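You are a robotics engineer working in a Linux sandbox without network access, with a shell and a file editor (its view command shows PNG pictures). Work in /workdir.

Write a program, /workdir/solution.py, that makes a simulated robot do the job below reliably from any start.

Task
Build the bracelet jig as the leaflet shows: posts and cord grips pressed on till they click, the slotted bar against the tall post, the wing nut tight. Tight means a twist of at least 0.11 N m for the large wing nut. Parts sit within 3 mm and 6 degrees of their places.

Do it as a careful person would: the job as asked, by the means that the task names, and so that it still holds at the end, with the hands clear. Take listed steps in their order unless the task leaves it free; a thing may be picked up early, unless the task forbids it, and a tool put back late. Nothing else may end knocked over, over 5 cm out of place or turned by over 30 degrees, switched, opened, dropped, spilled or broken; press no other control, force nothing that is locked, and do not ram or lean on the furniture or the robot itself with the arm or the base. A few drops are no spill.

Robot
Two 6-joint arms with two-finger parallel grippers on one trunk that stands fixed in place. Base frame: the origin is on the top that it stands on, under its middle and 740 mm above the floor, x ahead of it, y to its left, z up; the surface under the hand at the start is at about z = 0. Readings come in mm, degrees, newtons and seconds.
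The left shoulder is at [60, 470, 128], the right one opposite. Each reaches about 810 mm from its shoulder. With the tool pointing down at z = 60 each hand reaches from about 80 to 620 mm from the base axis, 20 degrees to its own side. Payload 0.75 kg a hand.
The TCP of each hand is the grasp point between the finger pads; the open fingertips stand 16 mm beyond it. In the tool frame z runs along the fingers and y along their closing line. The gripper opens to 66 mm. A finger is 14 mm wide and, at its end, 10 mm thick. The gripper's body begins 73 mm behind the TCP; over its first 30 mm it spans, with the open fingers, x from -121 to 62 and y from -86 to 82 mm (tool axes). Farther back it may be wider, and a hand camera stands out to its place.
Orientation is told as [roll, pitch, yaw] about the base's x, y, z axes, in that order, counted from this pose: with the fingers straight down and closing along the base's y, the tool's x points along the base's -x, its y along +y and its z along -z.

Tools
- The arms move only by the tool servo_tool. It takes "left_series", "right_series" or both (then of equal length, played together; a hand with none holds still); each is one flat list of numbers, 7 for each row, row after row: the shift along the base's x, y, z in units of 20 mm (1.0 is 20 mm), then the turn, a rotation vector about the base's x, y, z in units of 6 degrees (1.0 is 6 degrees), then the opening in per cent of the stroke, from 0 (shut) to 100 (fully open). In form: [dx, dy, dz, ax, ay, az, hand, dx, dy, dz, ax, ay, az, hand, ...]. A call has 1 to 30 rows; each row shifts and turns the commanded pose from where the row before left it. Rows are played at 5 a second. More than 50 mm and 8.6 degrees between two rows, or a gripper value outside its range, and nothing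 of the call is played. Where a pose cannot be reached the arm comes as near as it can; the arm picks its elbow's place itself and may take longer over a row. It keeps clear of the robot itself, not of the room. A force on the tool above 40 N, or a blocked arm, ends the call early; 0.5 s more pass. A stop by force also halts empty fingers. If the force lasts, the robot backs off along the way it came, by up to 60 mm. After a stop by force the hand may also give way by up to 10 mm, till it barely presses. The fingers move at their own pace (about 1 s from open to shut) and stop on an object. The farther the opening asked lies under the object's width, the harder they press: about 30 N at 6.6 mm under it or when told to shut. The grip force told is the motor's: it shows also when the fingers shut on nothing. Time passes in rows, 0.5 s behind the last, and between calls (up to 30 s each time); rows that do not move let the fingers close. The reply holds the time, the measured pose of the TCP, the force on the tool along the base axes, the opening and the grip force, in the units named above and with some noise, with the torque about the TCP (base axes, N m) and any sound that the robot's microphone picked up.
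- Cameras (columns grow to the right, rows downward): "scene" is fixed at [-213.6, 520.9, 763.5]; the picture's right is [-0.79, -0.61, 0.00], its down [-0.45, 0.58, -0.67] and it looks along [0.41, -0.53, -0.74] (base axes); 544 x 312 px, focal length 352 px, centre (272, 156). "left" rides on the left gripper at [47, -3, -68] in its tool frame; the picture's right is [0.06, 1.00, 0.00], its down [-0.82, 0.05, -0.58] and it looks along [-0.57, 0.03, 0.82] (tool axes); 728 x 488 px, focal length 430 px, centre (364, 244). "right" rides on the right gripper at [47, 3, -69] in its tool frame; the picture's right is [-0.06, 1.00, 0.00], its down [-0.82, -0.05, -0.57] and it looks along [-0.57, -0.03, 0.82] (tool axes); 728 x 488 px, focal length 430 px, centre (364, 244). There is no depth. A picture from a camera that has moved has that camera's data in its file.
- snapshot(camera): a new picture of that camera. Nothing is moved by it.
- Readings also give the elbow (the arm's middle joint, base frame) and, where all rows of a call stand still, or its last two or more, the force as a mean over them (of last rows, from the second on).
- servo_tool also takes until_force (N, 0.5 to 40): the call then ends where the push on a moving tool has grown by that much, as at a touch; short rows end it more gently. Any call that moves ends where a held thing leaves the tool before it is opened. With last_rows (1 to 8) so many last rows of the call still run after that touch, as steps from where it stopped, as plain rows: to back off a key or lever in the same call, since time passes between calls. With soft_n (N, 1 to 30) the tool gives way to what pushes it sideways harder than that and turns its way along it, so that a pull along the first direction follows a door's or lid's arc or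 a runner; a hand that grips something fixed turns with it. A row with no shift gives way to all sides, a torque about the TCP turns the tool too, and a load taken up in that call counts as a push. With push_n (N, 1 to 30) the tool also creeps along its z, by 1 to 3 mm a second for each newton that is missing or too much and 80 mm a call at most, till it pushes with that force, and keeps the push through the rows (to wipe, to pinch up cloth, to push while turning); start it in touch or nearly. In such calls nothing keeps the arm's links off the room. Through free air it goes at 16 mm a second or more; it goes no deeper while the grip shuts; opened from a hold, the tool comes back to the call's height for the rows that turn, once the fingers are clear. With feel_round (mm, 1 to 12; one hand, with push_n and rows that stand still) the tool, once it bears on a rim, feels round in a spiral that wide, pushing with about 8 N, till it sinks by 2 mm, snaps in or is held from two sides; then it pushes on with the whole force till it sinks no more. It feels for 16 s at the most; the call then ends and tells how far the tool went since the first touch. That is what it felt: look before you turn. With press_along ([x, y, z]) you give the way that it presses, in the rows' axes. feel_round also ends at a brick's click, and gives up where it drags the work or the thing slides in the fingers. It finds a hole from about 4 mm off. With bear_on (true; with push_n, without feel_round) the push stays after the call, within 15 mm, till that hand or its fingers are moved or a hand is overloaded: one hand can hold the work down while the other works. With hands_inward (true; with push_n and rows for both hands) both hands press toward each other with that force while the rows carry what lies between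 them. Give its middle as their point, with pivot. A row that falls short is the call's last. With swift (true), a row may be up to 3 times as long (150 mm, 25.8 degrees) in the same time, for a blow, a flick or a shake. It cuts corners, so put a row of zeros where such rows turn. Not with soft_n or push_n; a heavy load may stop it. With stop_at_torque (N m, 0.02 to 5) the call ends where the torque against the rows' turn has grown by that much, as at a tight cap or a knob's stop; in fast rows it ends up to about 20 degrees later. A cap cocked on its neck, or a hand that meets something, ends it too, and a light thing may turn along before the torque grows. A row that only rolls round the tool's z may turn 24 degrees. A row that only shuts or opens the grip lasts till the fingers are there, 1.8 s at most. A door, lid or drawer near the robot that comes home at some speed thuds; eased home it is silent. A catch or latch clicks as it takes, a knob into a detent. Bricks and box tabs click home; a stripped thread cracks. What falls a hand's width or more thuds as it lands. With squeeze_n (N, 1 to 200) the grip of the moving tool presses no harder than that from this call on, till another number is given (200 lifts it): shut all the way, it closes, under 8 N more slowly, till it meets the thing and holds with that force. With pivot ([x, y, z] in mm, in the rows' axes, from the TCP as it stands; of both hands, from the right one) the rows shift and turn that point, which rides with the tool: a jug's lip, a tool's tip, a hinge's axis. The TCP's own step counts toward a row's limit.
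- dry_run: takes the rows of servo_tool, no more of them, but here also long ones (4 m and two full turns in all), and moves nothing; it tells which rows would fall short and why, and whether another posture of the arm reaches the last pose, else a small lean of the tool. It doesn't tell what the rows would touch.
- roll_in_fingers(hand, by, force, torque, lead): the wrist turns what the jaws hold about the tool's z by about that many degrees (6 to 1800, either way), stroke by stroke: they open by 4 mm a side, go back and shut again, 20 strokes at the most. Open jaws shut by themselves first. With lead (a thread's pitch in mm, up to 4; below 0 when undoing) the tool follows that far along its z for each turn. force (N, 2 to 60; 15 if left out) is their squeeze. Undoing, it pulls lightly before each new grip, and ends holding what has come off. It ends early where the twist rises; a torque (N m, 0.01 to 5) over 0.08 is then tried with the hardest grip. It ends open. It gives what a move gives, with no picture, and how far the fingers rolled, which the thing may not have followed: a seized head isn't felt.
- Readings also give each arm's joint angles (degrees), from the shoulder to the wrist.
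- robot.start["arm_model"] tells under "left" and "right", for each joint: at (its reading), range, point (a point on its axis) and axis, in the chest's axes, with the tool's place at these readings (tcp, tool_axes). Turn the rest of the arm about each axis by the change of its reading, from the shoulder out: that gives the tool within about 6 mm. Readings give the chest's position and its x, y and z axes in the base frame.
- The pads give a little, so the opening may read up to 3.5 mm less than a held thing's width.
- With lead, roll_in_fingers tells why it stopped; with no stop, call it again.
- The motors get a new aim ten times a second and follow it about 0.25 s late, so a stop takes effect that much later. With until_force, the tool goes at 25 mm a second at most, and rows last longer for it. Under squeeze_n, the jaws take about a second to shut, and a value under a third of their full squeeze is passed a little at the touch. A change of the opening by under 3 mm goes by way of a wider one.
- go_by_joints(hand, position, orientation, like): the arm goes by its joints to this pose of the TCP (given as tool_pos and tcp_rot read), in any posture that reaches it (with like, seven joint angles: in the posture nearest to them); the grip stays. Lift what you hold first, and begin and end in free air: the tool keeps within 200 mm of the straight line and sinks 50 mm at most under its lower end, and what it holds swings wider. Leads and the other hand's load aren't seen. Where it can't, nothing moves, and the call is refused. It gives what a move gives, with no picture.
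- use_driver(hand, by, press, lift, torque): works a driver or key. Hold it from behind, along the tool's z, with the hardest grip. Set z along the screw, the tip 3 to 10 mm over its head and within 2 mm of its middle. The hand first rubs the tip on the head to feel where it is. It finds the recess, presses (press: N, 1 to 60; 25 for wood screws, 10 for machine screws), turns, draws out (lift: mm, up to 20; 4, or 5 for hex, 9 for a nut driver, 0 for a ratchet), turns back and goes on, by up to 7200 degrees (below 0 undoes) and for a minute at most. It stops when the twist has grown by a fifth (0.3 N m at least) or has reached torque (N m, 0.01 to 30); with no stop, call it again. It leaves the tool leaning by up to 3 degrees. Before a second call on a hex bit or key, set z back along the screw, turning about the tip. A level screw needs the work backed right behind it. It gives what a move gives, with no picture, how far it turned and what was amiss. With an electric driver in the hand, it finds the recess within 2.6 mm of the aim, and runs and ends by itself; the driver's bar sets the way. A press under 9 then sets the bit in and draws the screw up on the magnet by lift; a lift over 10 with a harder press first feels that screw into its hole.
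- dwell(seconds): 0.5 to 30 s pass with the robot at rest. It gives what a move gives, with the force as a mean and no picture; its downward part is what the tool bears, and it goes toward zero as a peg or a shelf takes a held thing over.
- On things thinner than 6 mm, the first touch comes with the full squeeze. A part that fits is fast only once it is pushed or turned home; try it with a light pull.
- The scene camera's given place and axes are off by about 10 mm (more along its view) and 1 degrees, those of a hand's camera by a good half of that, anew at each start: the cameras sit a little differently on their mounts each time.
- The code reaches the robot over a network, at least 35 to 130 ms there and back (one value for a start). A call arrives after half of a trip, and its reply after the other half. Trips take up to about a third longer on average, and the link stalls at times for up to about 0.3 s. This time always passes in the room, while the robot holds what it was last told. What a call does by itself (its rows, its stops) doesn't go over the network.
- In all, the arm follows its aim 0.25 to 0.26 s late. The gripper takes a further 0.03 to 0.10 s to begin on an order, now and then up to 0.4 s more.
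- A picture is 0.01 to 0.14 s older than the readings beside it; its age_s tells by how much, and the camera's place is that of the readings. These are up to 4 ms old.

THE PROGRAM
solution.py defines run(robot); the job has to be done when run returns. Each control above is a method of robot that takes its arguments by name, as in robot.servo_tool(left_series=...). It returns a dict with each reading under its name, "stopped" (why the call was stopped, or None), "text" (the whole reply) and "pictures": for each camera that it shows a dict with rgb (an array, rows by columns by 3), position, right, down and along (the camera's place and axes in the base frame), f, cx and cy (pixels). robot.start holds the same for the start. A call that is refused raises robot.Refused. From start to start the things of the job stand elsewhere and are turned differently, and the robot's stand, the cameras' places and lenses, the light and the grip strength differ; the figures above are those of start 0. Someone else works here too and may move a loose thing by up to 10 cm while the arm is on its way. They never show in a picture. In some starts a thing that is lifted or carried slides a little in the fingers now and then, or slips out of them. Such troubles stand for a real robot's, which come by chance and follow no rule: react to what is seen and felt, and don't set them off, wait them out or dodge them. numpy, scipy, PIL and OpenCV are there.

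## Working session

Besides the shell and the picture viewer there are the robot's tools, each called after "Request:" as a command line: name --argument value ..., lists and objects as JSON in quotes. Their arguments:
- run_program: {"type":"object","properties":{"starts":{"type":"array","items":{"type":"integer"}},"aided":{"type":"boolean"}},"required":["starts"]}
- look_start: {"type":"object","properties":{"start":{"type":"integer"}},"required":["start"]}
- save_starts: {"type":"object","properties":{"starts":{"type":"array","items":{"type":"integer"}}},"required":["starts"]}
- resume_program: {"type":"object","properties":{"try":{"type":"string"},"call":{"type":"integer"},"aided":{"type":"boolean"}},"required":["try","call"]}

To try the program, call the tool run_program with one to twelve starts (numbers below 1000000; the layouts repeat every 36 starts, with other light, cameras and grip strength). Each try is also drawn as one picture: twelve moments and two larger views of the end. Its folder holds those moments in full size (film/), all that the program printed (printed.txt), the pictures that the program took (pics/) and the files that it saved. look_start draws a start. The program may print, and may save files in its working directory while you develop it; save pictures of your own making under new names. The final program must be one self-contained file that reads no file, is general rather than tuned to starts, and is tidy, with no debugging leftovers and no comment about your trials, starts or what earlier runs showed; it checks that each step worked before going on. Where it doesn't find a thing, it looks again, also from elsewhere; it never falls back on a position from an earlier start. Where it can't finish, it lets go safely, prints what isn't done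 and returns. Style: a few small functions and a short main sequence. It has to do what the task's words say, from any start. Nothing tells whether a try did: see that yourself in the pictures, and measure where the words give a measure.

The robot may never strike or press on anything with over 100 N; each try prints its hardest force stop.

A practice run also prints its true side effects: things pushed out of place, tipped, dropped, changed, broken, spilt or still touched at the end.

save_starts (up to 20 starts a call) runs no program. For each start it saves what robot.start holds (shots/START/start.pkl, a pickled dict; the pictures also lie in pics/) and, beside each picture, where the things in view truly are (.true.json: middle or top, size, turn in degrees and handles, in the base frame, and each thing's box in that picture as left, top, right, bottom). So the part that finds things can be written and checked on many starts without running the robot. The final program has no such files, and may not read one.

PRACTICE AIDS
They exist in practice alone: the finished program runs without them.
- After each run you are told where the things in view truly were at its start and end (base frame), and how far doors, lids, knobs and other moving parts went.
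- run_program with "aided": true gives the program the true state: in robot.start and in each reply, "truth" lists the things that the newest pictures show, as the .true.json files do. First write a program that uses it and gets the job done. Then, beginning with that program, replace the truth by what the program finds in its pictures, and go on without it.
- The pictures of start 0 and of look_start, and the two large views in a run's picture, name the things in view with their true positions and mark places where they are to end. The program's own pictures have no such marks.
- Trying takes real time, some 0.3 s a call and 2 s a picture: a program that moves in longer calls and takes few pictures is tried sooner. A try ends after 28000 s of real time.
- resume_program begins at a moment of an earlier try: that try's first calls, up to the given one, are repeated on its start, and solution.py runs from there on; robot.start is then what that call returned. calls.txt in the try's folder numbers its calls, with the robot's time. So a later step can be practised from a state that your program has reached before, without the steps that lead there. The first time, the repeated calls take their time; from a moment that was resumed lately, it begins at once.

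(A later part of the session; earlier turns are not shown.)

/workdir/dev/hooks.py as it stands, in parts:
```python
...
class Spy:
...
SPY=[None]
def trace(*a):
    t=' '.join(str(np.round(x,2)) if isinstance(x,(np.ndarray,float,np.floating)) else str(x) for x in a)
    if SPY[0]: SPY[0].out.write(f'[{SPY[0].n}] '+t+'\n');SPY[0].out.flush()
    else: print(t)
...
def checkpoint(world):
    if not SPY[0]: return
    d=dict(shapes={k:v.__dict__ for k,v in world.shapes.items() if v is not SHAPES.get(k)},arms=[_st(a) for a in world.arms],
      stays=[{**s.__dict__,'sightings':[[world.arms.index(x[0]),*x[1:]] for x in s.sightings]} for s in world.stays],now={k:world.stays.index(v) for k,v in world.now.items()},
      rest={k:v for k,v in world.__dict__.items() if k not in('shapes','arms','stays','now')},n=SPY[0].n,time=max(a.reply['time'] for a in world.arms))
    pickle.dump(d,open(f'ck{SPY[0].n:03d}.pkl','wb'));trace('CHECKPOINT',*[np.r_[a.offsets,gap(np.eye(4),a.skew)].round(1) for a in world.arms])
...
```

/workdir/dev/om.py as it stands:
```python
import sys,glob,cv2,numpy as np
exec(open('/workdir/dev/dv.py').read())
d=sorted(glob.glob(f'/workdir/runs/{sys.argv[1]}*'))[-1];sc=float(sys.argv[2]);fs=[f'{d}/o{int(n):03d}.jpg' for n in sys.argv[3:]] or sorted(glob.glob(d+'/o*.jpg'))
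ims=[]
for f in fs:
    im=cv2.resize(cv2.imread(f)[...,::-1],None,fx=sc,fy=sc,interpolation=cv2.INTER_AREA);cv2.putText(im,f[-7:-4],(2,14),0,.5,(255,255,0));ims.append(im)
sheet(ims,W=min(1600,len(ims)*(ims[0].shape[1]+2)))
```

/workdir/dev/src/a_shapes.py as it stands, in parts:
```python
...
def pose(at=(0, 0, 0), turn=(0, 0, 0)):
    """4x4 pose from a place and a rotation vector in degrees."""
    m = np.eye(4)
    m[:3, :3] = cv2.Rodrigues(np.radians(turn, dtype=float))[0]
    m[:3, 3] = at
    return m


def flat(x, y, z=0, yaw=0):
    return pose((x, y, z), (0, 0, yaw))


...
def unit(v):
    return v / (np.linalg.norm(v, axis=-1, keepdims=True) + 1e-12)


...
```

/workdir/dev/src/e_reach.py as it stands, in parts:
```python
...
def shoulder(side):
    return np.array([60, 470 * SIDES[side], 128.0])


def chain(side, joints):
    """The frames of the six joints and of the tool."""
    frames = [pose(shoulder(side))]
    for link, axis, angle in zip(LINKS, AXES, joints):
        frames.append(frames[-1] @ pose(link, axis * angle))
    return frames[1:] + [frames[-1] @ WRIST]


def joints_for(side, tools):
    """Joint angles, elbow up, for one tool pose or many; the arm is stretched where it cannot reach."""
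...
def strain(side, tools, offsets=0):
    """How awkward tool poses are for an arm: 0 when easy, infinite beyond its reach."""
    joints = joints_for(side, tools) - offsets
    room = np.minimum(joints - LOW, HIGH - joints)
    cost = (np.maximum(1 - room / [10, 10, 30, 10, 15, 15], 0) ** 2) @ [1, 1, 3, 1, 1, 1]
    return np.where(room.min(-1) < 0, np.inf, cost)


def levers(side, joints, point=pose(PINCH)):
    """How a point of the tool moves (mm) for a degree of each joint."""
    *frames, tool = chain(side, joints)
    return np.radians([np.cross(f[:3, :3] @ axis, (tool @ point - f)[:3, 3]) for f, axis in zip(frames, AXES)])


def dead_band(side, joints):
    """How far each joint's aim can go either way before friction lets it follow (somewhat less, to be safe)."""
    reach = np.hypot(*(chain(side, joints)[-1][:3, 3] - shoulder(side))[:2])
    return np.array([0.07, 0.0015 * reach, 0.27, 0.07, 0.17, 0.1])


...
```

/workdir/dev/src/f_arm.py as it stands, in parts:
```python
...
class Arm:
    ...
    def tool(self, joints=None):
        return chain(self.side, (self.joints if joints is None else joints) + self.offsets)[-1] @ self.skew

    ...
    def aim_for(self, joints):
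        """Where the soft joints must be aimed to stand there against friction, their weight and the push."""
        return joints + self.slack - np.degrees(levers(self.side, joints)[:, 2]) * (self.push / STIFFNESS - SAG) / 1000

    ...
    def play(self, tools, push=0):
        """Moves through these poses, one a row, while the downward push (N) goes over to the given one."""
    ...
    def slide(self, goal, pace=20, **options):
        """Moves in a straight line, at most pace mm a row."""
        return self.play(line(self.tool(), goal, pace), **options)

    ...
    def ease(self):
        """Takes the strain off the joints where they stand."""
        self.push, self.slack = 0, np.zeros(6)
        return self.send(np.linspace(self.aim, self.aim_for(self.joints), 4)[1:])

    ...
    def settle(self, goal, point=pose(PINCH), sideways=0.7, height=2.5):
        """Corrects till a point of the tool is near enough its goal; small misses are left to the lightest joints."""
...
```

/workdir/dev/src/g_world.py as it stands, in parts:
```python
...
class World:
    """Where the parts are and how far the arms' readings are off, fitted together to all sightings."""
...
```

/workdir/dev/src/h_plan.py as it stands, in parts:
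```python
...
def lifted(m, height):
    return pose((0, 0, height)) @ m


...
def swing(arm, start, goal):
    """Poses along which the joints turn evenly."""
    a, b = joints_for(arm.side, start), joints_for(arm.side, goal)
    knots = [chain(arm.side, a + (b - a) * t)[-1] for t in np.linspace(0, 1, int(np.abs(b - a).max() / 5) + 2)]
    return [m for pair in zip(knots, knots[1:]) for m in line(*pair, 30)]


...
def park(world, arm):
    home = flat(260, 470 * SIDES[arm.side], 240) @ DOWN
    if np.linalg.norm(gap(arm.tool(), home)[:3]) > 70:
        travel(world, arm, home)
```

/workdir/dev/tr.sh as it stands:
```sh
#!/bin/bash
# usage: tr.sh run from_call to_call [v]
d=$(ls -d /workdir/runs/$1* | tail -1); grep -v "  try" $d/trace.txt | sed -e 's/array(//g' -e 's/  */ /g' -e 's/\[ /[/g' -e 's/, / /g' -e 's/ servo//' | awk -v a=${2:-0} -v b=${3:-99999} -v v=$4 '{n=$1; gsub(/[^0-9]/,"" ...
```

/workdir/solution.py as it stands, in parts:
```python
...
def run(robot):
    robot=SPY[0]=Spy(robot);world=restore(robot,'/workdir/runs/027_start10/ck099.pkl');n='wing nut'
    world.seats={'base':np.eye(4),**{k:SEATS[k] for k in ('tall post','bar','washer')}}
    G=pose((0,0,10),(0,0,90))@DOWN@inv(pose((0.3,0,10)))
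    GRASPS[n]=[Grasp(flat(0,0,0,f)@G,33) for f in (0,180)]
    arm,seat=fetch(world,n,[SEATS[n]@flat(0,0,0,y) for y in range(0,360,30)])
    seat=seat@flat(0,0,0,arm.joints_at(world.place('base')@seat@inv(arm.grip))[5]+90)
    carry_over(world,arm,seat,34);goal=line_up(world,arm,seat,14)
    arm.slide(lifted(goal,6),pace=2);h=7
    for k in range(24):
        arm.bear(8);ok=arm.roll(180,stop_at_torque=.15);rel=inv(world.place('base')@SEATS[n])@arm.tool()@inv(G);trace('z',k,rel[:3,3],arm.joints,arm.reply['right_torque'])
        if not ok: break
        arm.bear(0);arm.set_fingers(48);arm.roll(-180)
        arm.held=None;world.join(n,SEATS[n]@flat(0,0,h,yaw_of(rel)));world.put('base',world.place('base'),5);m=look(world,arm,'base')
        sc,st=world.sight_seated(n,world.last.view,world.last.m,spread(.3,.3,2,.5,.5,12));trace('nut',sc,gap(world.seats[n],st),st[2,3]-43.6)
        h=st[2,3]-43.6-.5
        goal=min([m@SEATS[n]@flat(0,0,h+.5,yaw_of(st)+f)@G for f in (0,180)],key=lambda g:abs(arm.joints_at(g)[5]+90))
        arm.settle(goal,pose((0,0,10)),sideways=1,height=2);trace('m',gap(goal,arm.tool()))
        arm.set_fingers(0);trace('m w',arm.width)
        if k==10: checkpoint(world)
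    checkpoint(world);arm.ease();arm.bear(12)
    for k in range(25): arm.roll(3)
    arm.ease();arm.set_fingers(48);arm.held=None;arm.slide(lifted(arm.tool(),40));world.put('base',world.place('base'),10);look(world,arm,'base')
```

```bash
cd /workdir/dev; ./tr.sh 032 | grep -E "\] z|\] m w|\] nut|held|grip|stopped|heard|truth|CHECK" | cut -c1-130 | sed -e 's/ruledjigba//'
```

```text
[101] truth largewingn:[308,-196,8]y71t0z[0,16]
[104] truth largewingn:[308,-196,8]y71t0z[0,16]
[106] grip None 31.8 [0.24 0.52 0.2 0.03 -0.11 -0.1 ]
[109] held wing nut 0.9 [-0.02 0.29 -1.69 -1.72 -0.3 -0.02]
[109] truth :[242,-15,27]y0t0z[0,54] largewingn:[284,-14,85]y58t1z[76,93]
[118] held wing nut 0.92 [0.08 0.08 -0.37 -0.81 -0.37 -0.46]
[118] truth :[242,-15,27]y0t0z[0,54] largewingn:[284,-14,68]y58t1z[59,76]
[127] held wing nut 0.9 [0.12 0.36 -0.6 -0.2 -0.24 -0.23]
[127] truth :[242,-15,27]y0t0z[0,54] largewingn:[282,-15,65]y58t2z[57,73]
[130] z 0 [-0.88 -0.76 4.88] [63.27 33.16 -18.62 3.25 74.71 86.86] [0.3 -0.1 0.02]
[134] truth :[241,-16,27]y-1t0z[0,54]
[134] nut 0.85 [0.09 -0.2 -0.8 0.78 -0.07 -0.81] 6.2
[137] m w 32.0
[139] z 1 [-1.31 0.06 2.13] [64.6 32.64 -17.18 -0.09 73.04 89.32] [0.16 -0.01 0.03]
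[143] truth :[241,-16,27]y-1t0z[0,54]
[143] nut 0.84 [-0.04 -0.14 -0.6 0.76 0.06 -0.21] 5.1
[149] m w 31.7
[151] z 2 [-1.25 -4.01 3.66] [64.41 31.86 -16.13 0. 72.98 89.91] [0.16 0.05 0.02]
[155] truth :[240,-19,27]y-2t0z[0,54]
[155] nut 0.85 [-0.1 -0. -0.45 0.82 0.14 1.11] 4.15
[157] m w 31.8
[159] z 3 [-0.28 -0.22 5.26] [64.46 31.57 -15.97 0.01 72.8 89.66] [0.23 0.03 0.0]
[163] truth :[240,-19,27]y-2t0z[0,54]
[163] nut 0.85 [-0.09 0.1 -0.21 0.73 0.2 0.63] 3.44
[170] m w 32.2
[172] z 4 [-0.18 -0.3 -0.04] [64.6 31.89 -15.47 -0.49 72.07 88.74] [-0.27 0.06 0.04]
[176] truth :[240,-19,27]y-2t0z[0,54]
[176] nut 0.83 [-0.03 0.37 0.06 0.6 0.29 -0.44] 2.99
[180] m w 32.0
[182] z 5 [0.46 -2.51 4.05] [64.58 31.64 -15.79 -0.71 73.15 89.18] [0.23 -0.04 0.04]
[186] truth :[239,-21,27]y-3t0z[0,54]
[186] nut 0.86 [-0.06 0.07 -0.35 0.67 0.16 0.8 ] 2.15
[191] m w 32.0
[193] z 6 [1.1 -1.27 1.2 ] [64.33 30.69 -13.64 -0.46 70.83 88.36] [0.1 -0.08 0.06]
[197] truth :[241,-19,27]y-5t0z[0,54]
[197] nut 0.87 [-0.09 0.14 -0.23 0.43 -0.01 1.68] 1.41
[200] m w 32.3
[202] z 7 [-0.88 -2.73 1.99] [64.29 30.85 -14.12 -0.38 71.76 88.6 ] [-0.42 0.3 0.06]
[206] truth :[241,-19,27]y-7t0z[0,54]
[206] nut 0.86 [-0.08 0.06 -0.32 0.32 0.29 0.79] 0.59
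[209] m w 32.3
[211] z 8 [0.66 0.65 -2.01] [64.52 31.76 -14.89 -1.02 71.81 88.92] [0.05 0.02 0.03]
[215] truth :[240,-19,27]y-7t0z[0,54]
[215] nut 0.84 [-0.09 0.36 0.33 0.49 0.11 -0.18] 0.42
[217] m w 31.7
[219] z 9 [1.56 -1.47 -1.83] [64.41 31.73 -14.84 -0.81 72.09 88.45] [-0.27 0.21 -0.01]
[223] truth :[240,-19,27]y-7t0z[0,54]
[223] nut 0.84 [-0.07 0.19 0.03 0.28 0.26 0.33] -0.05
[226] m w 31.9
[228] z 10 [1.7 0.31 -3.58] [64.43 31.83 -14.67 -0.89 71.5 87.79] [0.08 0.09 0.0]
[232] truth :[240,-19,27]y-7t0z[0,54]
[232] nut 0.84 [-0.22 0.22 -0.22 0.59 0. 0.03] -0.77
[241] m w 32.3
```

```bash
cd /workdir; sed -i "s/if k not in('shapes','arms','stays','now')}/if k not in('shapes','arms','stays','now','last')}/" dev/hooks.py; sed -i 's/if k==10: checkpoint(world)/if k==9: checkpoint(world)/' solution.py
```

```text
(no output)
```

Request:
resume_program --try "027_start10" --call 99 --aided true

```text
start 10: the program crashed; ended at 376 s after 88 calls; force stops 0; side effects: none; picture: runs/033_start10/film.png
truly, at the start (base frame, mm): ruled jig base middle [243.0, -13.0, 27.0], turned -1.0 degrees; slotted jig bar middle [204.0, 145.0, 12.0], turned -88.0 degrees; nylon washer middle [225.0, -134.0, 18.0], turned -68.0 degrees; tall jig post middle [117.0, -225.0, 29.0], turned 122.0 degrees; large wing nut middle [308.0, -196.0, 8.0], turned 71.0 degrees; short jig post middle [40.0, 188.0, 23.0], turned 82.0 degrees; cord grip middle [103.0, 266.0, 12.0], turned -48.0 degrees; cord grip middle [207.0, -305.0, 12.0], turned 116.0 degrees; jig leaflet middle [502.0, 138.0, 133.0], turned -96.0 degrees; hardware rest middle [235.0, -159.0, 8.0], turned -68.0 degrees; masking tape roll middle [570.0, 450.0, 12.0], turned -90.0 degrees
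truly, at the end (base frame, mm): ruled jig base middle [278.0, 2.0, 27.0], turned -90.0 degrees; slotted jig bar middle [278.0, -9.0, 42.0], turned -90.0 degrees; nylon washer middle [278.0, -41.0, 43.0], turned 115.0 degrees; tall jig post middle [279.0, 97.0, 59.0], turned -91.0 degrees; short jig post middle [40.0, 188.0, 23.0], turned 82.0 degrees; cord grip middle [103.0, 266.0, 12.0], turned -48.0 degrees; cord grip middle [207.0, -305.0, 12.0], turned 116.0 degrees; hardware rest middle [232.0, -161.0, 8.0], turned -72.0 degrees; jig leaflet middle [502.0, 138.0, 133.0], turned -96.0 degrees; sealed paste pot middle [550.0, 550.0, 42.0], turned -90.0 degrees; masking tape roll middle [570.0, 450.0, 12.0], turned -90.0 degrees
Traceback (most recent call last):
  File "solution.py", line 16, in run
    arm.held=None;world.join(n,SEATS[n]@flat(0,0,h,yaw_of(rel)));world.put('base',world.place('base'),5);m=look(world,arm,'base')
                                                                                                           ~~~~^^^^^^^^^^^^^^^^^^
  File "/workdir/dev/src/i_steps.py", line 42, in look
    raise Trouble(f"the {name} is not where it was")
<run_path>.Trouble: the base is not where it was
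```

```bash
cd /workdir/dev; ./tr.sh 033 | grep -E "\] nut|stopped|heard|CHECK" | cut -c1-230 | sed -e 's/ruledjigba//'; ./tr.sh 033 0 999 v | tail -42 | cut -c1-200 | sed -e 's/d\[[^]]*\] ->//'
```

```text
[125] nut 0.3 [0.31 0.2 3.02 -0.23 0.09 -20.04] 10.02
[134] nut 0.32 [0.26 0.05 -1.87 -0.15 0.06 -7.42] 7.65
[143] nut 0.38 [0.15 0.14 -4.76 0.05 -0.16 -1.78] 2.4
[152] nut 0.38 [0.19 0.03 -0.72 0.2 0.05 0.4 ] 1.18
[160] nut 0.38 [-0.15 -0.07 0.02 0.17 -0.13 5. ] 0.7
[169] nut 0.36 [0.1 -0.21 1.02 0.08 0.01 -6.31] 1.22
[179] nut 0.37 [0.37 -0.12 -0.78 0.04 0.29 -0.18] -0.07
 #162 r n1  [272.5 -28.0 69.4] [-1.4 -0.7 129.2] F[5.3 12.1 -2.1] Tz-0.02 w47.5 
[162] m [0.75 -0.39 -1.51 0.13 -0.05 -0.1 ]
 #163 r n1  [272.3 -28.4 69.6] [-1.4 -0.6 129.2] F[4.4 8.8 0.5] Tz0.0 w4.1 
[163] m w 4.1
 #164 r n3  [271.6 -30.1 69.3] [-1.0 -0.4 129.3] F[5.0 11.7 6.2] Tz-0.03 w4.1 
 #165 r n23 d[-0. 0. 0.] {'stop_at_torque': 0.15} -> [271.7 -31.8 68.5] [1.0 0.1 -50.3] F[-1.3 -4.6 -0.5] Tz0.08 w4.2 
[165] z 5 [0.23 -4.36 1.41] [64.35 29.05 -10.99 -0.34 71. 114.76] [0.31 -0.18 0.08]
 #166 r n3  [272.0 -31.0 68.5] [1.2 0.2 -50.7] F[1.4 3.2 0.1] Tz0.07 w4.2 
 #167 r n1  [272.1 -30.9 68.9] [1.2 0.3 -50.7] F[2.4 5.1 -3.7] Tz0.0 w48.3 
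 #168 r n23  [272.2 -31.3 70.4] [-1.0 -0.6 129.2] F[0.3 1.6 -2.6] Tz0.02 w48.3 
[169] look base ([0.73 0.51]) [1.05 2.87 0.55 -0.69 0.23 -8.01]))
[169] truth ruledjigba:[235,-24,27]y-13t0z[0,54]
[169] left [-0.12 -0.04 0.42 -0.51 0.15 -0.25]
[169] nut 0.36 [0.1 -0.21 1.02 0.08 0.01 -6.31] 1.22
 #170 r n3  [272.9 -28.1 67.5] [-0.8 -1.0 115.5] F[-4.6 -11.0 -0.8] Tz-0.03 w48.3 
 #171 r n1  [272.7 -28.5 67.5] [-0.7 -0.9 115.5] F[0.6 2.2 0.9] Tz0.0 w48.3 
 #172 r n1  [272.8 -30.6 67.3] [-0.3 -0.4 115.1] F[-1.4 -4.8 -0.8] Tz0.0 w48.3 
[172] m [0.53 -0.28 1.07 -0.4 0.48 0.55]
 #173 r n1  [272.0 -31.8 67.2] [0.0 -0.3 115.2] F[-4.6 -9.1 0.0] Tz0.02 w4.5 
[173] m w 4.5
 #174 r n3  [271.9 -31.7 67.0] [0.2 -0.3 115.3] F[-4.7 -9.6 11.5] Tz0.01 w4.4 
 #175 r n23 d[0. -0. 0.] {'stop_at_torque': 0.15} -> [271.1 -30.7 63.4] [0.0 -0.1 -64.3] F[-2.2 -7.2 5.7] Tz0.11 w4.2 
[175] z 6 [-1.23 -1.18 -3.68] [64.37 30.19 -11.92 -0.08 71.8 128.69] [0.24 -0.19 0.11]
 #176 r n3  [271.4 -31.4 64.5] [-0.1 -0.3 -64.8] F[-5.1 -9.8 -0.3] Tz0.02 w4.2 
 #177 r n1  [271.3 -29.9 64.7] [0.1 0.0 -64.8] F[-0.7 -0.1 0.0] Tz-0.02 w48.1 
 #178 r n23  [271.7 -31.7 63.7] [0.4 -0.2 114.9] F[1.9 3.3 0.2] Tz-0.01 w48.1 
[179] look base ([0.71 0.5 ]) [-0.22 -2.51 0.41 -1.  0.18 -1.6 ]))
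[179] truth ruledjigba:[236,-26,27]y-15t0z[0,54]
[179] left [-0.12 -0.22 0.3 -0.78 0.13 -0.04]
[179] nut 0.37 [0.37 -0.12 -0.78 0.04 0.29 -0.18] -0.07
 #180 r n1  [272.8 -32.9 68.7] [-0.9 -0.7 114.2] F[6.4 12.1 -1.0] Tz-0.02 w48.1 
[180] m [0.24 -0.46 -1.54 0.3 -0.05 -0.25]
 #181 r n1  [272.6 -33.4 68.3] [-0.9 -0.8 114.1] F[2.0 3.9 -1.1] Tz0.01 w4.2 
[181] m w 4.2
 #182 r n3  [272.3 -33.4 68.0] [-1.0 -0.8 114.1] F[1.6 4.8 4.1] Tz0.0 w4.2 
 #183 r n23 d[0. 0. 0.] {'stop_at_torque': 0.15} -> [271.5 -35.0 67.5] [0.9 0.4 -65.5] F[-2.7 -5.1 0.2] Tz0.01 w4.5 
[183] z 7 [-0.15 -2.03 0.3 ] [64.18 28.54 -9.94 -0.28 70.45 129.78] [0.02 0.14 0.01]
 #184 r n3  [271.9 -34.8 68.5] [1.0 0.3 -65.8] F[0.1 0.0 -1.5] Tz0.03 w4.5 
 #185 r n1  [271.9 -34.6 68.9] [1.0 0.4 -65.8] F[3.3 5.4 -3.4] Tz0.04 w47.9 
 #186 r n23  [271.6 -33.7 69.8] [-1.1 -0.9 114.0] F[-1.3 -2.3 -3.9] Tz0.02 w47.9 
[187] look base ([0.06 0.49]) [0.27 -0.35 0.35 -0.05 -0.08 -0.16]))
[187] truth ruledjigba:[278,2,27]y-90t0z[0,54]
```

```bash
cd /workdir/dev; ./tr.sh 033 105 126 v | cut -c1-170 | sed -e 's/ruledjigba//'; ls ../runs/033*/o1[012]*; python3 om.py 033 0.7 $(ls ../runs/033*/o1[012]* | tail -2 | sed -e 's/.*o\([0-9]*\).jpg/\1/') 187
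```

```text
 #105 r n1 d[-1.8 1.5 -0. ] -> [305.8 -194.2 19.5] [-1.7 0.2 167.5] F[-2.7 -4.0 0.1] Tz0.0 w48.9 
 #106 r n1 d[3. 4.7 12.5] -> [306.3 -192.5 22.5] [-1.8 0.3 167.4] F[0.4 0.4 -6.4] Tz-0.04 w48.9 
 #107 r n1 d[0. 0. 0.] -> [306.6 -192.3 23.9] [-1.9 0.5 167.4] F[3.4 1.5 0.4] Tz-0.05 w32.1 
[107] grip None 32.1 [0.82 -0.49 -1.56 -0.05 0.02 0.06]
 #108 r n2 d[-0.9 -0.2 25.2] -> [306.2 -192.6 47.0] [-1.9 0.5 167.5] F[-0.2 0.1 -6.4] Tz-0.04 w32.1 
[108] travel right [282.12 -17.15 99.07] 18
 #109 r n11 d[-31.1 179.9 49.7] -> [273.7 -10.1 102.4] [-1.3 -1.0 154.5] F[-5.9 -11.5 -2.6] Tz0.01 w32.1 
[110] held wing nut 0.9 [0.06 0.53 -1.31 -1.25 -0.56 -0.49]
[110] look base ([0.89 0.39]) [0.29 -0.92 -0.85 0.34 -0.4  0.4 ]))
[110] truth :[242,-15,27]y0t0z[0,54] largewingn:[277,-13,86]y58t0z[77,94]
[110] left [0.28 -0.36 -0.68 0.39 -0.33 0.19]
[110] miss [-1.69 5.36 18.85 -0.85 -0.35 -0.31]
 #111 r n1 d[6.7 -2.8 -21.7] -> [281.8 -12.2 85.6] [-1.4 -1.6 154.5] F[1.3 1.3 3.9] Tz0.01 w32.1 
 #112 r n1 d[-3.9 0.2 -0.1] -> [279.8 -11.4 84.2] [-1.3 -1.5 154.8] F[-0.9 -1.5 2.5] Tz0.02 w32.1 
[113] held wing nut 0.9 [0.04 -0.06 -0.43 -1.44 -0.09 -0.04]
[113] look base ([0.83 0.46]) [1.  -0.09 -0.88 0.46 -0.82 -0.06]))
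[113] truth :[242,-15,27]y0t0z[0,54] largewingn:[283,-14,67]y58t1z[59,76]
[113] left [0.76 0.02 -0.76 0.4 -0.71 -0.08]
[113] miss [0.33 -0.08 0.25 -1.7 -0.24 -0.02]
 #114 r n1 d[1.6 -1. -0.2] -> [278.7 -13.3 82.9] [-0.6 -3.1 154.9] F[-4.1 -10.1 -1.6] Tz-0.01 w32.1 
 #115 r n1 d[2.2 2.6 0.2] -> [281.1 -10.6 83.1] [-1.5 -3.4 155.0] F[0.7 1.9 2.3] Tz-0.01 w32.1 
 #116 r n1 d[-1.2 -2.3 -0.1] -> [279.5 -13.4 82.6] [-0.7 -3.4 155.0] F[-3.8 -7.8 0.7] Tz-0.02 w32.1 
 #117 r n1 d[1.5 2.6 0.1] -> [280.4 -12.1 82.5] [-1.1 -3.4 154.7] F[-5.8 -8.2 0.4] Tz0.01 w32.1 
[118] held wing nut 0.88 [0.04 0.14 -0.24 -0.14 -0.17 -0.09]
[118] look base ([0.82 0.46]) [0.6  -0.71 -0.97 0.11 -0.82 -0.23]))
[118] truth :[242,-15,27]y0t0z[0,54] largewingn:[283,-14,66]y59t3z[57,74]
[118] left [0.51 -0.49 -0.82 0.1 -0.71 -0.19]
[118] miss [0.03 0.17 -1.67 0.13 0.11 -0.18]
 #119 r n4 d[-0.6 0.3 -6.4] -> [282.4 -8.7 78.5] [-2.0 -3.3 154.9] F[0.7 1.2 5.2] Tz0.01 w32.1 
 #120 r n3 d[-1.2 -2.9 -12.4] -> [282.3 -8.1 77.5] [-2.2 -3.1 155.0] F[2.3 2.8 15.0] Tz-0.03 w32.0 
 #121 r n23 d[0. -0. 0.] {'stop_at_torque': 0.15} -> [283.7 -12.6 66.5] [0.6 2.9 -24.4] F[0.1 0.5 4.0] Tz0.06 w4.2 
[121] z 0 [4.28 -1.5 -0.12] [62.79 34.02 -19.11 3.03 74.66 86.41] [-0.27 0.09 0.06]
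 #122 r n3 d[1.1 2.8 12.2] -> [283.6 -11.4 66.7] [0.8 2.9 -24.8] F[2.1 4.2 -0.8] Tz0.06 w4.7 
 #123 r n1 d[0. -0. 0.] -> [283.5 -11.5 67.2] [0.7 2.9 -24.9] F[-1.4 -4.8 -3.3] Tz-0.02 w47.4 
 #124 r n23 d[-0. 0. 0.] -> [283.0 -10.5 68.9] [-0.8 -3.0 154.7] F[5.0 9.3 0.6] Tz-0.03 w47.4 
[125] look base ([0.71 0.62]) [2.57 3.44 1.1  0.58 -0.41 -2.92]))
[125] truth :[243,-11,27]y-3t0z[0,54]
[125] left [-0.1 0.28 0.81 0.44 -0.31 -0.11]
[125] nut 0.3 [0.31 0.2 3.02 -0.23 0.09 -20.04] 10.02
 #126 r n4 d[-2.5 0.2 15.2] -> [281.3 -11.4 76.8] [-1.1 -1.1 133.1] F[3.4 5.4 -4.7] Tz0.0 w47.4 
../runs/033_start10/o101.jpg
../runs/033_start10/o103.jpg
../runs/033_start10/o110.jpg
../runs/033_start10/o113.jpg
../runs/033_start10/o118.jpg
../runs/033_start10/o125.jpg
```

View /workdir/dev/m.png

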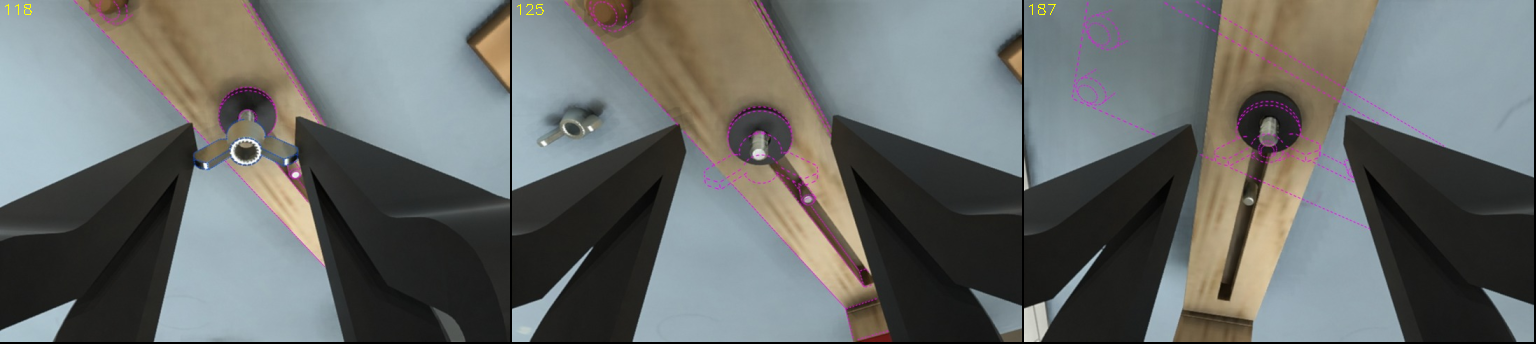

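```bash
cd /workdir; cat > solution.py <<'E'
import glob
for f in sorted(glob.glob('/workdir/dev/src/*.py'))+['/workdir/dev/hooks.py']: exec(compile(open(f).read(),f,'exec'))
def run(robot):
    robot=SPY[0]=Spy(robot);world=World([Arm(robot,s) for s in SIDES]);rng=np.random.default_rng(1);D=[]
    send=Arm.send
    def logged(arm,aims,**k):
        j=arm.joints;a=arm.aim;ok=send(arm,aims,**k)
        D.append(dict(side=arm.side,a0=a,j0=j,aims=np.array(aims),j=arm.joints,F=arm.reply[arm.side+'_contact_force'],T=arm.reply[arm.side+'_torque'],tag=tag));return ok
    Arm.send=logged;tag=''
    for arm in world.arms[::-1]:
      for k in range(14):
        g=flat(rng.uniform(120,330),SIDES[arm.side]*rng.uniform(-20,260),rng.uniform(110,130),rng.uniform(-60,60))@DOWN
        if not np.isfinite(strain(arm.side,lifted(g,30))): continue
        tag='go';arm.play(swing(arm,arm.tool(),lifted(g,30)))
        for mode in (0,1):
            tag='settle';n=SPY[0].n;arm.settle(g);n=SPY[0].n-n
            a=arm.tool();tag='ease'
            if mode: arm.ease()
            b=arm.tool();j=arm.joints;L=levers(arm.side,j)[1];tag='dip'
            aim=arm.aim.copy();want=j+np.eye(6)[1]*8/-L[2];arm.slack[1]=dead_band(arm.side,j)[1];aim[1]=arm.aim_for(want)[1]
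            arm.send(np.linspace(arm.aim,aim,5)[1:])
            d=((arm.tool()-b)@pose(PINCH))[:3,3];u=unit((b[:3,3]-shoulder(arm.side))*[1,1,0]);e=d-L*(arm.joints-j)[1]
            trace('DIP',mode,n,round(-L[2]*57.3),'ease',(b-a)[:3,3].round(1),'dz',d[2].round(1),'rad/tan',np.array([e@u,e@np.cross([0,0,1],u)]),arm.joints-j)
            tag='go';arm.slide(lifted(g,20))
      park(world,arm)
    pickle.dump(D,open('D.pkl','wb'))
E
```

```text
(no output)
```

Request:
run_program --starts '[10]'

```text
start 10: the program ran to its end; ended at 458 s after 371 calls; force stops 0; side effects: none; picture: runs/034_start10/film.png
truly, at the start (base frame, mm): ruled jig base middle [243.0, -13.0, 27.0], turned -1.0 degrees; slotted jig bar middle [204.0, 145.0, 12.0], turned -88.0 degrees; nylon washer middle [225.0, -134.0, 18.0], turned -68.0 degrees; tall jig post middle [117.0, -225.0, 29.0], turned 122.0 degrees; large wing nut middle [308.0, -196.0, 8.0], turned 71.0 degrees; short jig post middle [40.0, 188.0, 23.0], turned 82.0 degrees; cord grip middle [103.0, 266.0, 12.0], turned -48.0 degrees; cord grip middle [207.0, -305.0, 12.0], turned 116.0 degrees; jig leaflet middle [502.0, 138.0, 133.0], turned -96.0 degrees; hardware rest middle [235.0, -159.0, 8.0], turned -68.0 degrees; masking tape roll middle [570.0, 450.0, 12.0], turned -90.0 degrees
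truly, at the end (base frame, mm): ruled jig base middle [243.0, -13.0, 27.0], turned -1.0 degrees; slotted jig bar middle [204.0, 145.0, 12.0], turned -88.0 degrees; nylon washer middle [225.0, -134.0, 18.0], turned -68.0 degrees; tall jig post middle [117.0, -225.0, 29.0], turned 122.0 degrees; short jig post middle [40.0, 188.0, 23.0], turned 82.0 degrees; cord grip middle [103.0, 266.0, 12.0], turned -48.0 degrees; cord grip middle [207.0, -305.0, 12.0], turned 116.0 degrees; sealed paste pot middle [550.0, 550.0, 42.0], turned -90.0 degrees; masking tape roll middle [570.0, 450.0, 12.0], turned -90.0 degrees; hardware rest middle [235.0, -159.0, 8.0], turned -68.0 degrees; jig leaflet middle [502.0, 138.0, 133.0], turned -96.0 degrees
```

```bash
cd /workdir/dev; ./tr.sh 034 | grep -E "DIP" | cut -d' ' -f3- | sort -s -k1,1 | awk 'NR%2==0' | cut -c1-130
```

```text
0 2 392 ease [0. 0. 0.] dz -12.8 rad/tan [-0.38 1.04] [0.04 1.57 0.41 0.22 -0.54 -0.14]
0 5 298 ease [0. 0. 0.] dz -8.1 rad/tan [1.36 0.38] [-0.08 1.55 0. 0.25 -0.4 -0.19]
0 2 462 ease [0. 0. 0.] dz -11.7 rad/tan [-0.87 0.25] [0.02 1.35 0.16 0.02 -0.01 0.02]
0 1 239 ease [0. 0. 0.] dz -10.4 rad/tan [-0.69 1.21] [0.31 2.05 0.39 -0.02 -0.47 0.44]
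0 2 351 ease [0. 0. 0.] dz -8.8 rad/tan [-0.31 -1.48] [-0.06 1.34 0.12 -0.33 -0.13 -0.04]
0 4 418 ease [0. 0. 0.] dz -10.0 rad/tan [0.17 -0.43] [-0.02 1.35 0.04 -0.07 -0.14 -0.11]
0 3 285 ease [0. 0. 0.] dz -9.4 rad/tan [0.42 -0.73] [-0.29 1.67 0.23 0.21 -0.53 -0.37]
0 1 503 ease [0. 0. 0.] dz -13.0 rad/tan [-0.24 1.56] [0.34 1.28 0.35 -0.38 -0.38 0.28]
0 3 316 ease [0. 0. 0.] dz -8.1 rad/tan [0.49 -1.69] [-0.3 1.41 0.06 -0. -0.26 -0.1 ]
0 6 309 ease [0. 0. 0.] dz -7.9 rad/tan [-1.2 0.27] [0.03 1.43 0.04 0.04 0.23 0.01]
0 5 525 ease [0. 0. 0.] dz -13.1 rad/tan [-1.06 0.1 ] [-0.02 1.12 0.56 0.07 -0.34 -0.02]
0 8 506 ease [0. 0. 0.] dz -13.0 rad/tan [-0.52 1.3 ] [0.12 1.43 0.06 0.06 0.02 -0.27]
0 8 417 ease [0. 0. 0.] dz -10.9 rad/tan [0.19 -0.08] [-0.05 1.44 0.08 0.09 -0.21 -0.08]
0 5 497 ease [0. 0. 0.] dz -12.9 rad/tan [0.56 -0.24] [-0.05 1.51 -0.03 0.06 -0.16 -0.06]
1 2 391 ease [-0.3 -0. -1. ] dz -9.3 rad/tan [0.6 -0.59] [-0.01 1.31 0.07 -0.16 -0.29 0.04]
1 2 297 ease [0.3 -0.2 -0.3] dz -9.8 rad/tan [0.3 0.15] [-0.01 1.93 -0.06 0.06 -0.04 -0.05]
1 3 463 ease [0.1 0.4 -0.8] dz -8.6 rad/tan [-0.62 -0.2 ] [-0.02 0.99 0.12 -0.02 -0.01 -0.02]
1 2 238 ease [-0.3 -0.5 -0.1] dz -8.3 rad/tan [0.74 -0.26] [-0.02 1.99 0.01 -0.05 -0.25 0.01]
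1 2 351 ease [0.2 -0.1 -0.6] dz -6.5 rad/tan [-0.28 0.09] [0.1 1.11 -0.05 -0.15 0.14 0.26]
1 2 418 ease [0. -0.1 -0.3] dz -9.6 rad/tan [0.32 -0.16] [-0.05 1.38 -0.09 0.06 0.01 -0.17]
1 3 285 ease [0. 0. 0.] dz -8.1 rad/tan [-0.17 -0.65] [-0.13 1.61 0.03 -0.01 -0.03 -0.31]
1 1 502 ease [-0.5 0.6 -1.7] dz -8.1 rad/tan [0.01 0.45] [0.02 1.03 -0.18 0.07 0.19 0.11]
1 2 315 ease [-0.2 0.7 -0.1] dz -8.0 rad/tan [0. -0.62] [-0.16 1.36 0.1 0.07 -0.19 -0.28]
1 2 307 ease [-0.2 0.8 -0.6] dz -8.1 rad/tan [0.76 -1.08] [-0.24 1.54 -0.03 0.07 -0.19 -0.28]
1 3 524 ease [0.2 0.7 -0.3] dz -11.7 rad/tan [0.69 0.14] [0.01 1.43 -0.25 0.02 0.04 0.01]
1 2 508 ease [0.1 0.2 1.7] dz -10.9 rad/tan [0.14 0.84] [0.12 0.95 0.47 -0.05 -0.62 0.13]
1 6 418 ease [0.9 0.2 0.1] dz -10.3 rad/tan [-0.36 0.1 ] [0.01 1.38 0.04 0.01 0.01 0.02]
1 4 497 ease [0.2 -0.1 0.3] dz -11.7 rad/tan [0.06 0.15] [0.04 1.36 -0.01 -0.04 -0.05 0.04]
```

```bash
cd /workdir/dev; cat > an12.py <<'E'
exec(open('/workdir/dev/dv.py').read())
D=pickle.load(open(glob.glob('/workdir/runs/034*/D.pkl')[0],'rb'))
def tau(d):
    *fr,t=chain(d['side'],d['j'])
    return np.array([np.cross(f[:3,:3]@a,(t-f)[:3,3]/1000)@d['F']+(f[:3,:3]@a)@d['T'] for f,a in zip(fr,AXES)])
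E=np.array([d['aims'][-1]-d['j'] for d in D]);T=np.array([tau(d) for d in D]);L=np.array([np.degrees(levers(d['side'],d['j'])[:,2])/1000 for d in D])
tag=np.array([d['tag'] for d in D]);side=np.array([d['side'] for d in D])
for s in SIDES:
  k=side==s
  for i in range(6):
    A=np.c_[T[k,i],L[k,i],np.ones(k.sum())];c=np.linalg.lstsq(A,E[k,i],rcond=None)[0]
    print(s,i+1,'K',round(-1/c[0],2),'sag',c[1:].round(2),'res',(E[k,i]-A@c).std().round(3),'tau range',np.percentile(T[k,i],[2,98]).round(2),'eased tau',T[k&(tag=='ease'),i].mean().round(2),T[k&(tag=='ease'),i].std().round(2))
# fine corrections
for d in D:
    if d['tag']=='dip':
        pass
n=[];c=0
for d in D:
    if d['tag']=='settle': c+=1
    elif c: n.append(c);c=0
print(np.bincount(n))
E
python3 an12.py
```

```text
left 1 K 6.24 sag [ 0.   -0.02] res 0.178 tau range [-0.42  0.33] eased tau 0.11 0.27
left 2 K 3.24 sag [3.38 0.73] res 0.578 tau range [-1.71  2.52] eased tau 0.29 0.62
left 3 K 7.92 sag [3.42 0.61] res 0.365 tau range [-4.25  3.8 ] eased tau 0.79 1.42
left 4 K 4.45 sag [-15.31  -0.09] res 0.126 tau range [-0.25  0.23] eased tau 0.02 0.14
left 5 K 91.46 sag [27.   -0.09] res 0.338 tau range [-3.66  2.46] eased tau 0.51 0.81
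left 6 K 0.69 sag [-142.76    0.  ] res 0.215 tau range [-0.06  0.06] eased tau -0.01 0.02
right 1 K 5.08 sag [0.   0.07] res 0.237 tau range [-0.42  0.39] eased tau -0.01 0.18
right 2 K 2.71 sag [3.32 0.62] res 0.463 tau range [-1.55  2.22] eased tau 0.16 0.49
right 3 K 5.23 sag [6.81 1.47] res 0.331 tau range [-3.36  2.9 ] eased tau 0.08 1.07
right 4 K 5.84 sag [39.58 -0.07] res 0.15 tau range [-0.22  0.2 ] eased tau 0.01 0.11
right 5 K -37.63 sag [18.52  0.04] res 0.305 tau range [-2.79  1.48] eased tau -0.03 0.47
right 6 K 14.45 sag [-241.93    0.1 ] res 0.273 tau range [-0.06  0.05] eased tau 0.0 0.03
[ 0  5 18 10  5  7  6  1  4]
```

```bash
cd /workdir/dev; cat >> an12.py <<'E'
for k in range(12,40):
    d=D[k];print(d['tag'][:4],'da',(d['aims'][-1]-d['a0'])[[0,1,2,4]].round(2),'dj',(d['j']-d['j0'])[[0,1,2,4]].round(2),'E',E[k,[0,1,2,4]].round(2),'tau',T[k,[0,1,2,4]].round(2))
E
python3 an12.py | tail -28 | sed -e 's/  */ /g'
```

```text
go da [ 18.36 20.01 -27.29 7.79] dj [ 18.67 19.52 -27.24 7.66] E [-0.08 -0.26 -1.03 0.33] tau [0.07 0.54 2.95 1.57]
sett da [-0.45 1.05 4.53 -5.62] dj [-0.2 1.05 3.46 -4.97] E [-0.33 -0.27 0.04 -0.31] tau [ 0.4 -1.01 -0.98 0.04]
sett da [-0.11 -0.04 0.52 -0.3 ] dj [-0.25 0. 0.6 -0.36] E [-0.19 -0.31 -0.04 -0.24] tau [ 0.05 -1.71 -1.75 -0.14]
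dip da [0. 1.56 0. 0. ] dj [ 0.04 1.57 0.41 -0.54] E [-0.23 -0.32 -0.45 0.3 ] tau [ 0.54 -0.3 0.98 0.63]
go da [ 0.24 -3.76 -3.66 4.52] dj [-0.03 -2.31 -3.1 4.12] E [ 0.04 -1.77 -1.01 0.7 ] tau [-0.48 2.04 1.2 -0.46]
sett da [ 0.13 1.9 3.16 -3.86] dj [ 0.03 0.34 2.23 -2.87] E [ 0.14 -0.21 -0.08 -0.3 ] tau [-0.23 -1.5 -1.49 -0.06]
sett da [ 0.1 0.38 0.39 -0.65] dj [ 0.22 0.11 0.72 -1.04] E [ 0.03 0.06 -0.42 0.08] tau [ 0.28 -1.13 -0.97 0.13]
ease da [-0.03 -0.57 -0.07 -0.09] dj [ 0. 0.17 -0.03 0.07] E [-0. -0.68 -0.45 -0.08] tau [-0.17 1.38 1.75 0.26]
dip da [0. 1.93 0. 0. ] dj [-0.01 1.31 0.07 -0.29] E [ 0. -0.06 -0.52 0.21] tau [-0.28 -1.06 -0.55 0.4 ]
go da [-0.18 -3.39 -3.27 4.35] dj [-0.05 -1.83 -3.13 4.56] E [-0.13 -1.62 -0.66 -0. ] tau [ 0.2 1.86 1.09 -0.43]
go da [ -1.39 25.83 -39.93 14.68] dj [ -1.25 24.3 -38.99 13.82] E [-0.26 -0.09 -1.6 0.86] tau [0.14 1.29 3.78 2.74]
sett da [-0.13 0.51 5.06 -5.07] dj [-0.19 1.36 2.6 -3.59] E [-0.21 -0.93 0.86 -0.62] tau [-0.03 -1.39 -0.93 0.05]
sett da [ 0.21 0.23 -0.29 1.23] dj [0.01 0.08 0.35 0.11] E [-0.01 -0.77 0.22 0.5 ] tau [-0.23 -1.31 -1.38 -0.73]
sett da [0.07 0.08 0. 0.39] dj [ 0.04 -0.01 0.13 0.52] E [ 0.02 -0.68 0.1 0.37] tau [-0.1 -1.27 -0.81 -0.25]
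sett da [ 0.06 -0. -0. -0.62] dj [0.02 0.1 0.03 0.01] E [ 0.05 -0.78 0.07 -0.25] tau [ 0.01 -0.02 1.54 1.4 ]
sett da [-0.14 -2.46 1.39 -1.81] dj [ 0.02 -1. 1.18 -1.79] E [-0.11 -2.23 0.28 -0.27] tau [ 0.07 -0.63 -4.14 -3.26]
sett da [-0.06 0. 0. 0.59] dj [-0.02 -0.33 0.56 -0.1 ] E [-0.15 -1.91 -0.28 0.42] tau [ 0.14 0.3 -2.48 -2.56]
sett da [-0.04 -0. -0. -0.59] dj [-0.01 -0.03 0.01 -0.02] E [-0.17 -1.88 -0.29 -0.15] tau [-0.12 0.17 -2.33 -2.01]
sett da [ 0.07 -0. -0. -0.24] dj [ 0.02 -0.01 0. -0.49] E [-0.13 -1.87 -0.3 0.1 ] tau [ 0.36 -0.7 -4.01 -3.07]
dip da [0. 2.87 0. 0. ] dj [ 0. 1.23 0.29 -0.13] E [-0.13 -0.23 -0.59 0.23] tau [ 0.06 -0.83 0.28 0.75]
go da [-0.09 -2.61 -4.67 4.76] dj [-0.03 -0.13 -5.83 5.48] E [-0.19 -2.71 0.58 -0.49] tau [ 0.2 2.29 1.37 -0.1 ]
sett da [-0. -0.26 5.17 -5.07] dj [-0.19 -0.71 5.57 -5.23] E [-0.01 -2.26 0.17 -0.32] tau [ 0.28 -0.05 -3.88 -3.33]
sett da [0.31 0.02 0. 0.41] dj [ 0.02 -0.27 0.4 -0.23] E [ 0.27 -1.97 -0.23 0.31] tau [-0.21 -0.43 -3.16 -2.69]
sett da [ 0.13 -0. -0. -0.48] dj [ 0.24 0.01 -0.04 0.03] E [ 0.16 -1.98 -0.19 -0.2 ] tau [-0.11 0.14 -2.68 -2.3 ]
sett da [-0.26 -0. -0. -0.12] dj [ 0.03 0.03 -0.08 0.06] E [-0.13 -2.01 -0.11 -0.37] tau [ 0.21 -0.06 -3.19 -2.65]
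sett da [-0.14 -0. -0. -0.08] dj [ 0. -0.13 0.18 -0.19] E [-0.28 -1.88 -0.29 -0.27] tau [-0.25 -0.24 -3.51 -2.89]
sett da [-0.13 -0. -0. -0.1 ] dj [-0.17 -0.07 0.06 -0.08] E [-0.24 -1.81 -0.35 -0.28] tau [ 0.26 0.06 -2.81 -2.4 ]
ease da [ 0.24 1.15 -0.16 0.28] dj [ 0.01 -0.02 0.24 -0.48] E [-0.01 -0.64 -0.74 0.47] tau [-0.03 -0.39 -0.44 -0.21]
```

```bash
cd /workdir/dev; ls ../runs/*/calls.pkl; cat > an13.py <<'E'
exec(open('/workdir/dev/dv.py').read())
f=sorted(glob.glob('/workdir/runs/*/calls.pkl'))[-1];C=pickle.load(open(f,'rb'));print(f,len(C))
for name,k,r in C[2:12]:
    print(name,[x for x in k],*[r.get('right_'+x) for x in ('tool_pos','tcp_rot','joint angles','elbow')], {a:np.round(b,5) for p in r['pictures'].values() for a,b in p.items() if a in('position','along')})
E
python3 an13.py | cut -c1-260
```

```text
../runs/024_start10/calls.pkl
../runs/024_start7/calls.pkl
/workdir/runs/024_start7/calls.pkl 93
servo_tool ['left_series'] [258.9, -470.0, 243.7] [0.5, 0.1, 0.0] [-0.5, -30.2, 0.0, 115.2, 0.5, 95.1, -0.5] [-38.7, -468.6, 414.9] {}
servo_tool ['left_series'] [258.2, -469.9, 243.3] [0.6, 0.1, 0.0] [-0.5, -30.3, 0.0, 115.3, 0.6, 95.2, -0.5] [-38.7, -468.6, 414.9] {}
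servo_tool ['left_series'] [258.2, -469.9, 243.2] [0.6, 0.1, 0.0] [-0.5, -30.3, 0.0, 115.3, 0.6, 95.2, -0.5] [-38.7, -468.6, 414.9] {}
servo_tool ['left_series'] [258.1, -469.9, 243.2] [0.6, 0.1, 0.0] [-0.5, -30.3, 0.0, 115.4, 0.6, 95.2, -0.5] [-38.7, -468.6, 414.9] {}
servo_tool ['left_series'] [258.0, -469.9, 243.2] [0.6, 0.2, 0.0] [-0.5, -30.3, 0.0, 115.4, 0.6, 95.2, -0.5] [-38.7, -468.6, 414.9] {}
servo_tool ['left_series'] [257.8, -469.8, 243.2] [0.6, 0.2, 0.0] [-0.5, -30.4, 0.0, 115.4, 0.6, 95.2, -0.5] [-38.7, -468.6, 414.9] {}
servo_tool ['left_series'] [257.7, -469.8, 243.2] [0.6, 0.2, 0.0] [-0.5, -30.4, 0.0, 115.4, 0.6, 95.2, -0.5] [-38.7, -468.6, 414.9] {}
servo_tool ['left_series'] [257.7, -469.8, 243.2] [0.6, 0.2, 0.0] [-0.5, -30.4, 0.0, 115.4, 0.6, 95.2, -0.5] [-38.7, -468.6, 414.9] {}
servo_tool ['left_series'] [257.8, -469.7, 243.2] [0.6, 0.2, 0.0] [-0.6, -30.4, 0.0, 115.4, 0.6, 95.2, -0.5] [-42.8, -470.9, 414.9] {}
servo_tool ['left_series'] [257.7, -469.7, 243.2] [0.6, 0.2, 0.0] [-0.6, -30.4, 0.0, 115.4, 0.6, 95.2, -0.5] [-42.8, -470.9, 414.9] {}
```

```bash
cd /workdir/dev; cat > an13.py <<'E'
exec(open('/workdir/dev/dv.py').read())
for f in sorted(glob.glob('/workdir/runs/*/calls.pkl')):
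  C=pickle.load(open(f,'rb'));R={'left':[],'right':[]};P={'left':[],'right':[]}
  for name,k,r in C:
    if name!='servo_tool': continue
    s='left' if 'left_series' in k else 'right'
    m=pose(r[s+'_tool_pos']);m[:3,:3]=Rotation.from_euler('xyz',r[s+'_tcp_rot'],degrees=True).as_matrix()
    j=joints_for(s,m@DOWN);q=np.array(r[s+'_joint angles'])[[0,1,3,4,5,6]]*[1,1,1,1,1,1];q[2]-=90
    R[s].append(j-q);P[s].append((chain(s,q)[-1]-m)[:3,3])
  for s in R:
    if R[s]: print(s,len(R[s]),np.mean(R[s],0).round(2),np.std(R[s],0).round(2),'pos',np.mean(P[s],0),np.std(P[s],0))
  print(R['left'][3:9])
  for name,k,r in C[20:26]: print(name,[x for x in k],*[r.get('left_'+x) for x in ('tool_pos','tcp_rot','joint angles')])
E
python3 an13.py | cut -c1-420
```

```text
Traceback (most recent call last):
  File "/workdir/dev/an13.py", line 4, in <module>
    for name,k,r in C:
        ^^^^^^^^
ValueError: too many values to unpack (expected 3)
```

```bash
cd /workdir/dev; sed -i "s#sorted(glob.glob('/workdir/runs/\*/calls.pkl'))#['/workdir/runs/024_start7/calls.pkl']#" an13.py; python3 an13.py | cut -c1-420
```

```text
Traceback (most recent call last):
  File "/workdir/dev/an13.py", line 4, in <module>
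    for name,k,r in C:
        ^^^^^^^^
ValueError: too many values to unpack (expected 3)
```

```bash
cd /workdir/dev; sed -i "s#  for name,k,r in C:#  for name,k,r in [c for c in C if len(c)==3]:#; s#in C\[20:26\]#in [c for c in C if len(c)==3][20:26]#" an13.py; python3 an13.py | cut -c1-420
```

```text
left 47 [-127.24   -0.08    0.11    4.69   -0.03 -130.4 ] [ 31.6    0.05   0.08  12.85   0.07 151.45] pos [  0.15 610.03   0.01] [  0.26 272.1    0.28]
right 45 [-0.01 -0.08  0.09 -0.01 -0.02  0.04] [0.04 0.03 0.06 0.05 0.06 0.05] pos [ 0.12  0.33 -0.08] [0.22 0.22 0.37]
[array([ -99.93,   -0.1 ,    0.08,    8.78,    0.05, -316.59]), array([-103.65,   -0.01,    0.03,    4.82,    0.06, -319.33]), array([-143.88,   -0.06,    0.04,   36.14,    0.01, -178.53]), array([-141.95,   -0.05,    0.06,   37.79,   -0.03, -175.83]), array([-145.93,   -0.06,    0.12,   34.99,    0.04, -181.04]), array([-126.2 ,   -0.07,    0.05,   13.24,    0.08, -266.73])]
servo_tool ['left_series'] [219.2, -25.3, 151.3] [2.8, -0.9, 66.7] [71.6, 37.4, 0.0, 48.7, 1.5, 96.4, 138.4]
servo_tool ['left_series'] [196.9, -43.9, 177.5] [0.6, 4.5, 66.2] [73.8, 35.7, 0.0, 46.6, 3.4, 94.5, 140.3]
servo_tool ['left_series'] [232.2, 269.3, 174.8] [-1.4, 16.0, -57.8] [49.9, -6.2, 0.0, 108.8, -0.8, 93.4, -7.7]
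servo_tool ['left_series'] [232.6, 280.1, 168.1] [-1.1, 19.0, -58.1] [49.1, -5.4, 0.0, 110.0, -1.8, 94.4, -8.7]
servo_tool ['left_series'] [230.1, 260.6, 180.5] [-1.6, 13.4, -57.4] [50.9, -7.1, 0.0, 108.3, 0.0, 92.3, -6.4]
servo_tool ['left_series'] [207.3, 128.7, 173.0] [-0.3, 12.6, -84.6] [68.4, 11.2, 0.0, 87.0, -3.2, 94.1, -16.1]
```

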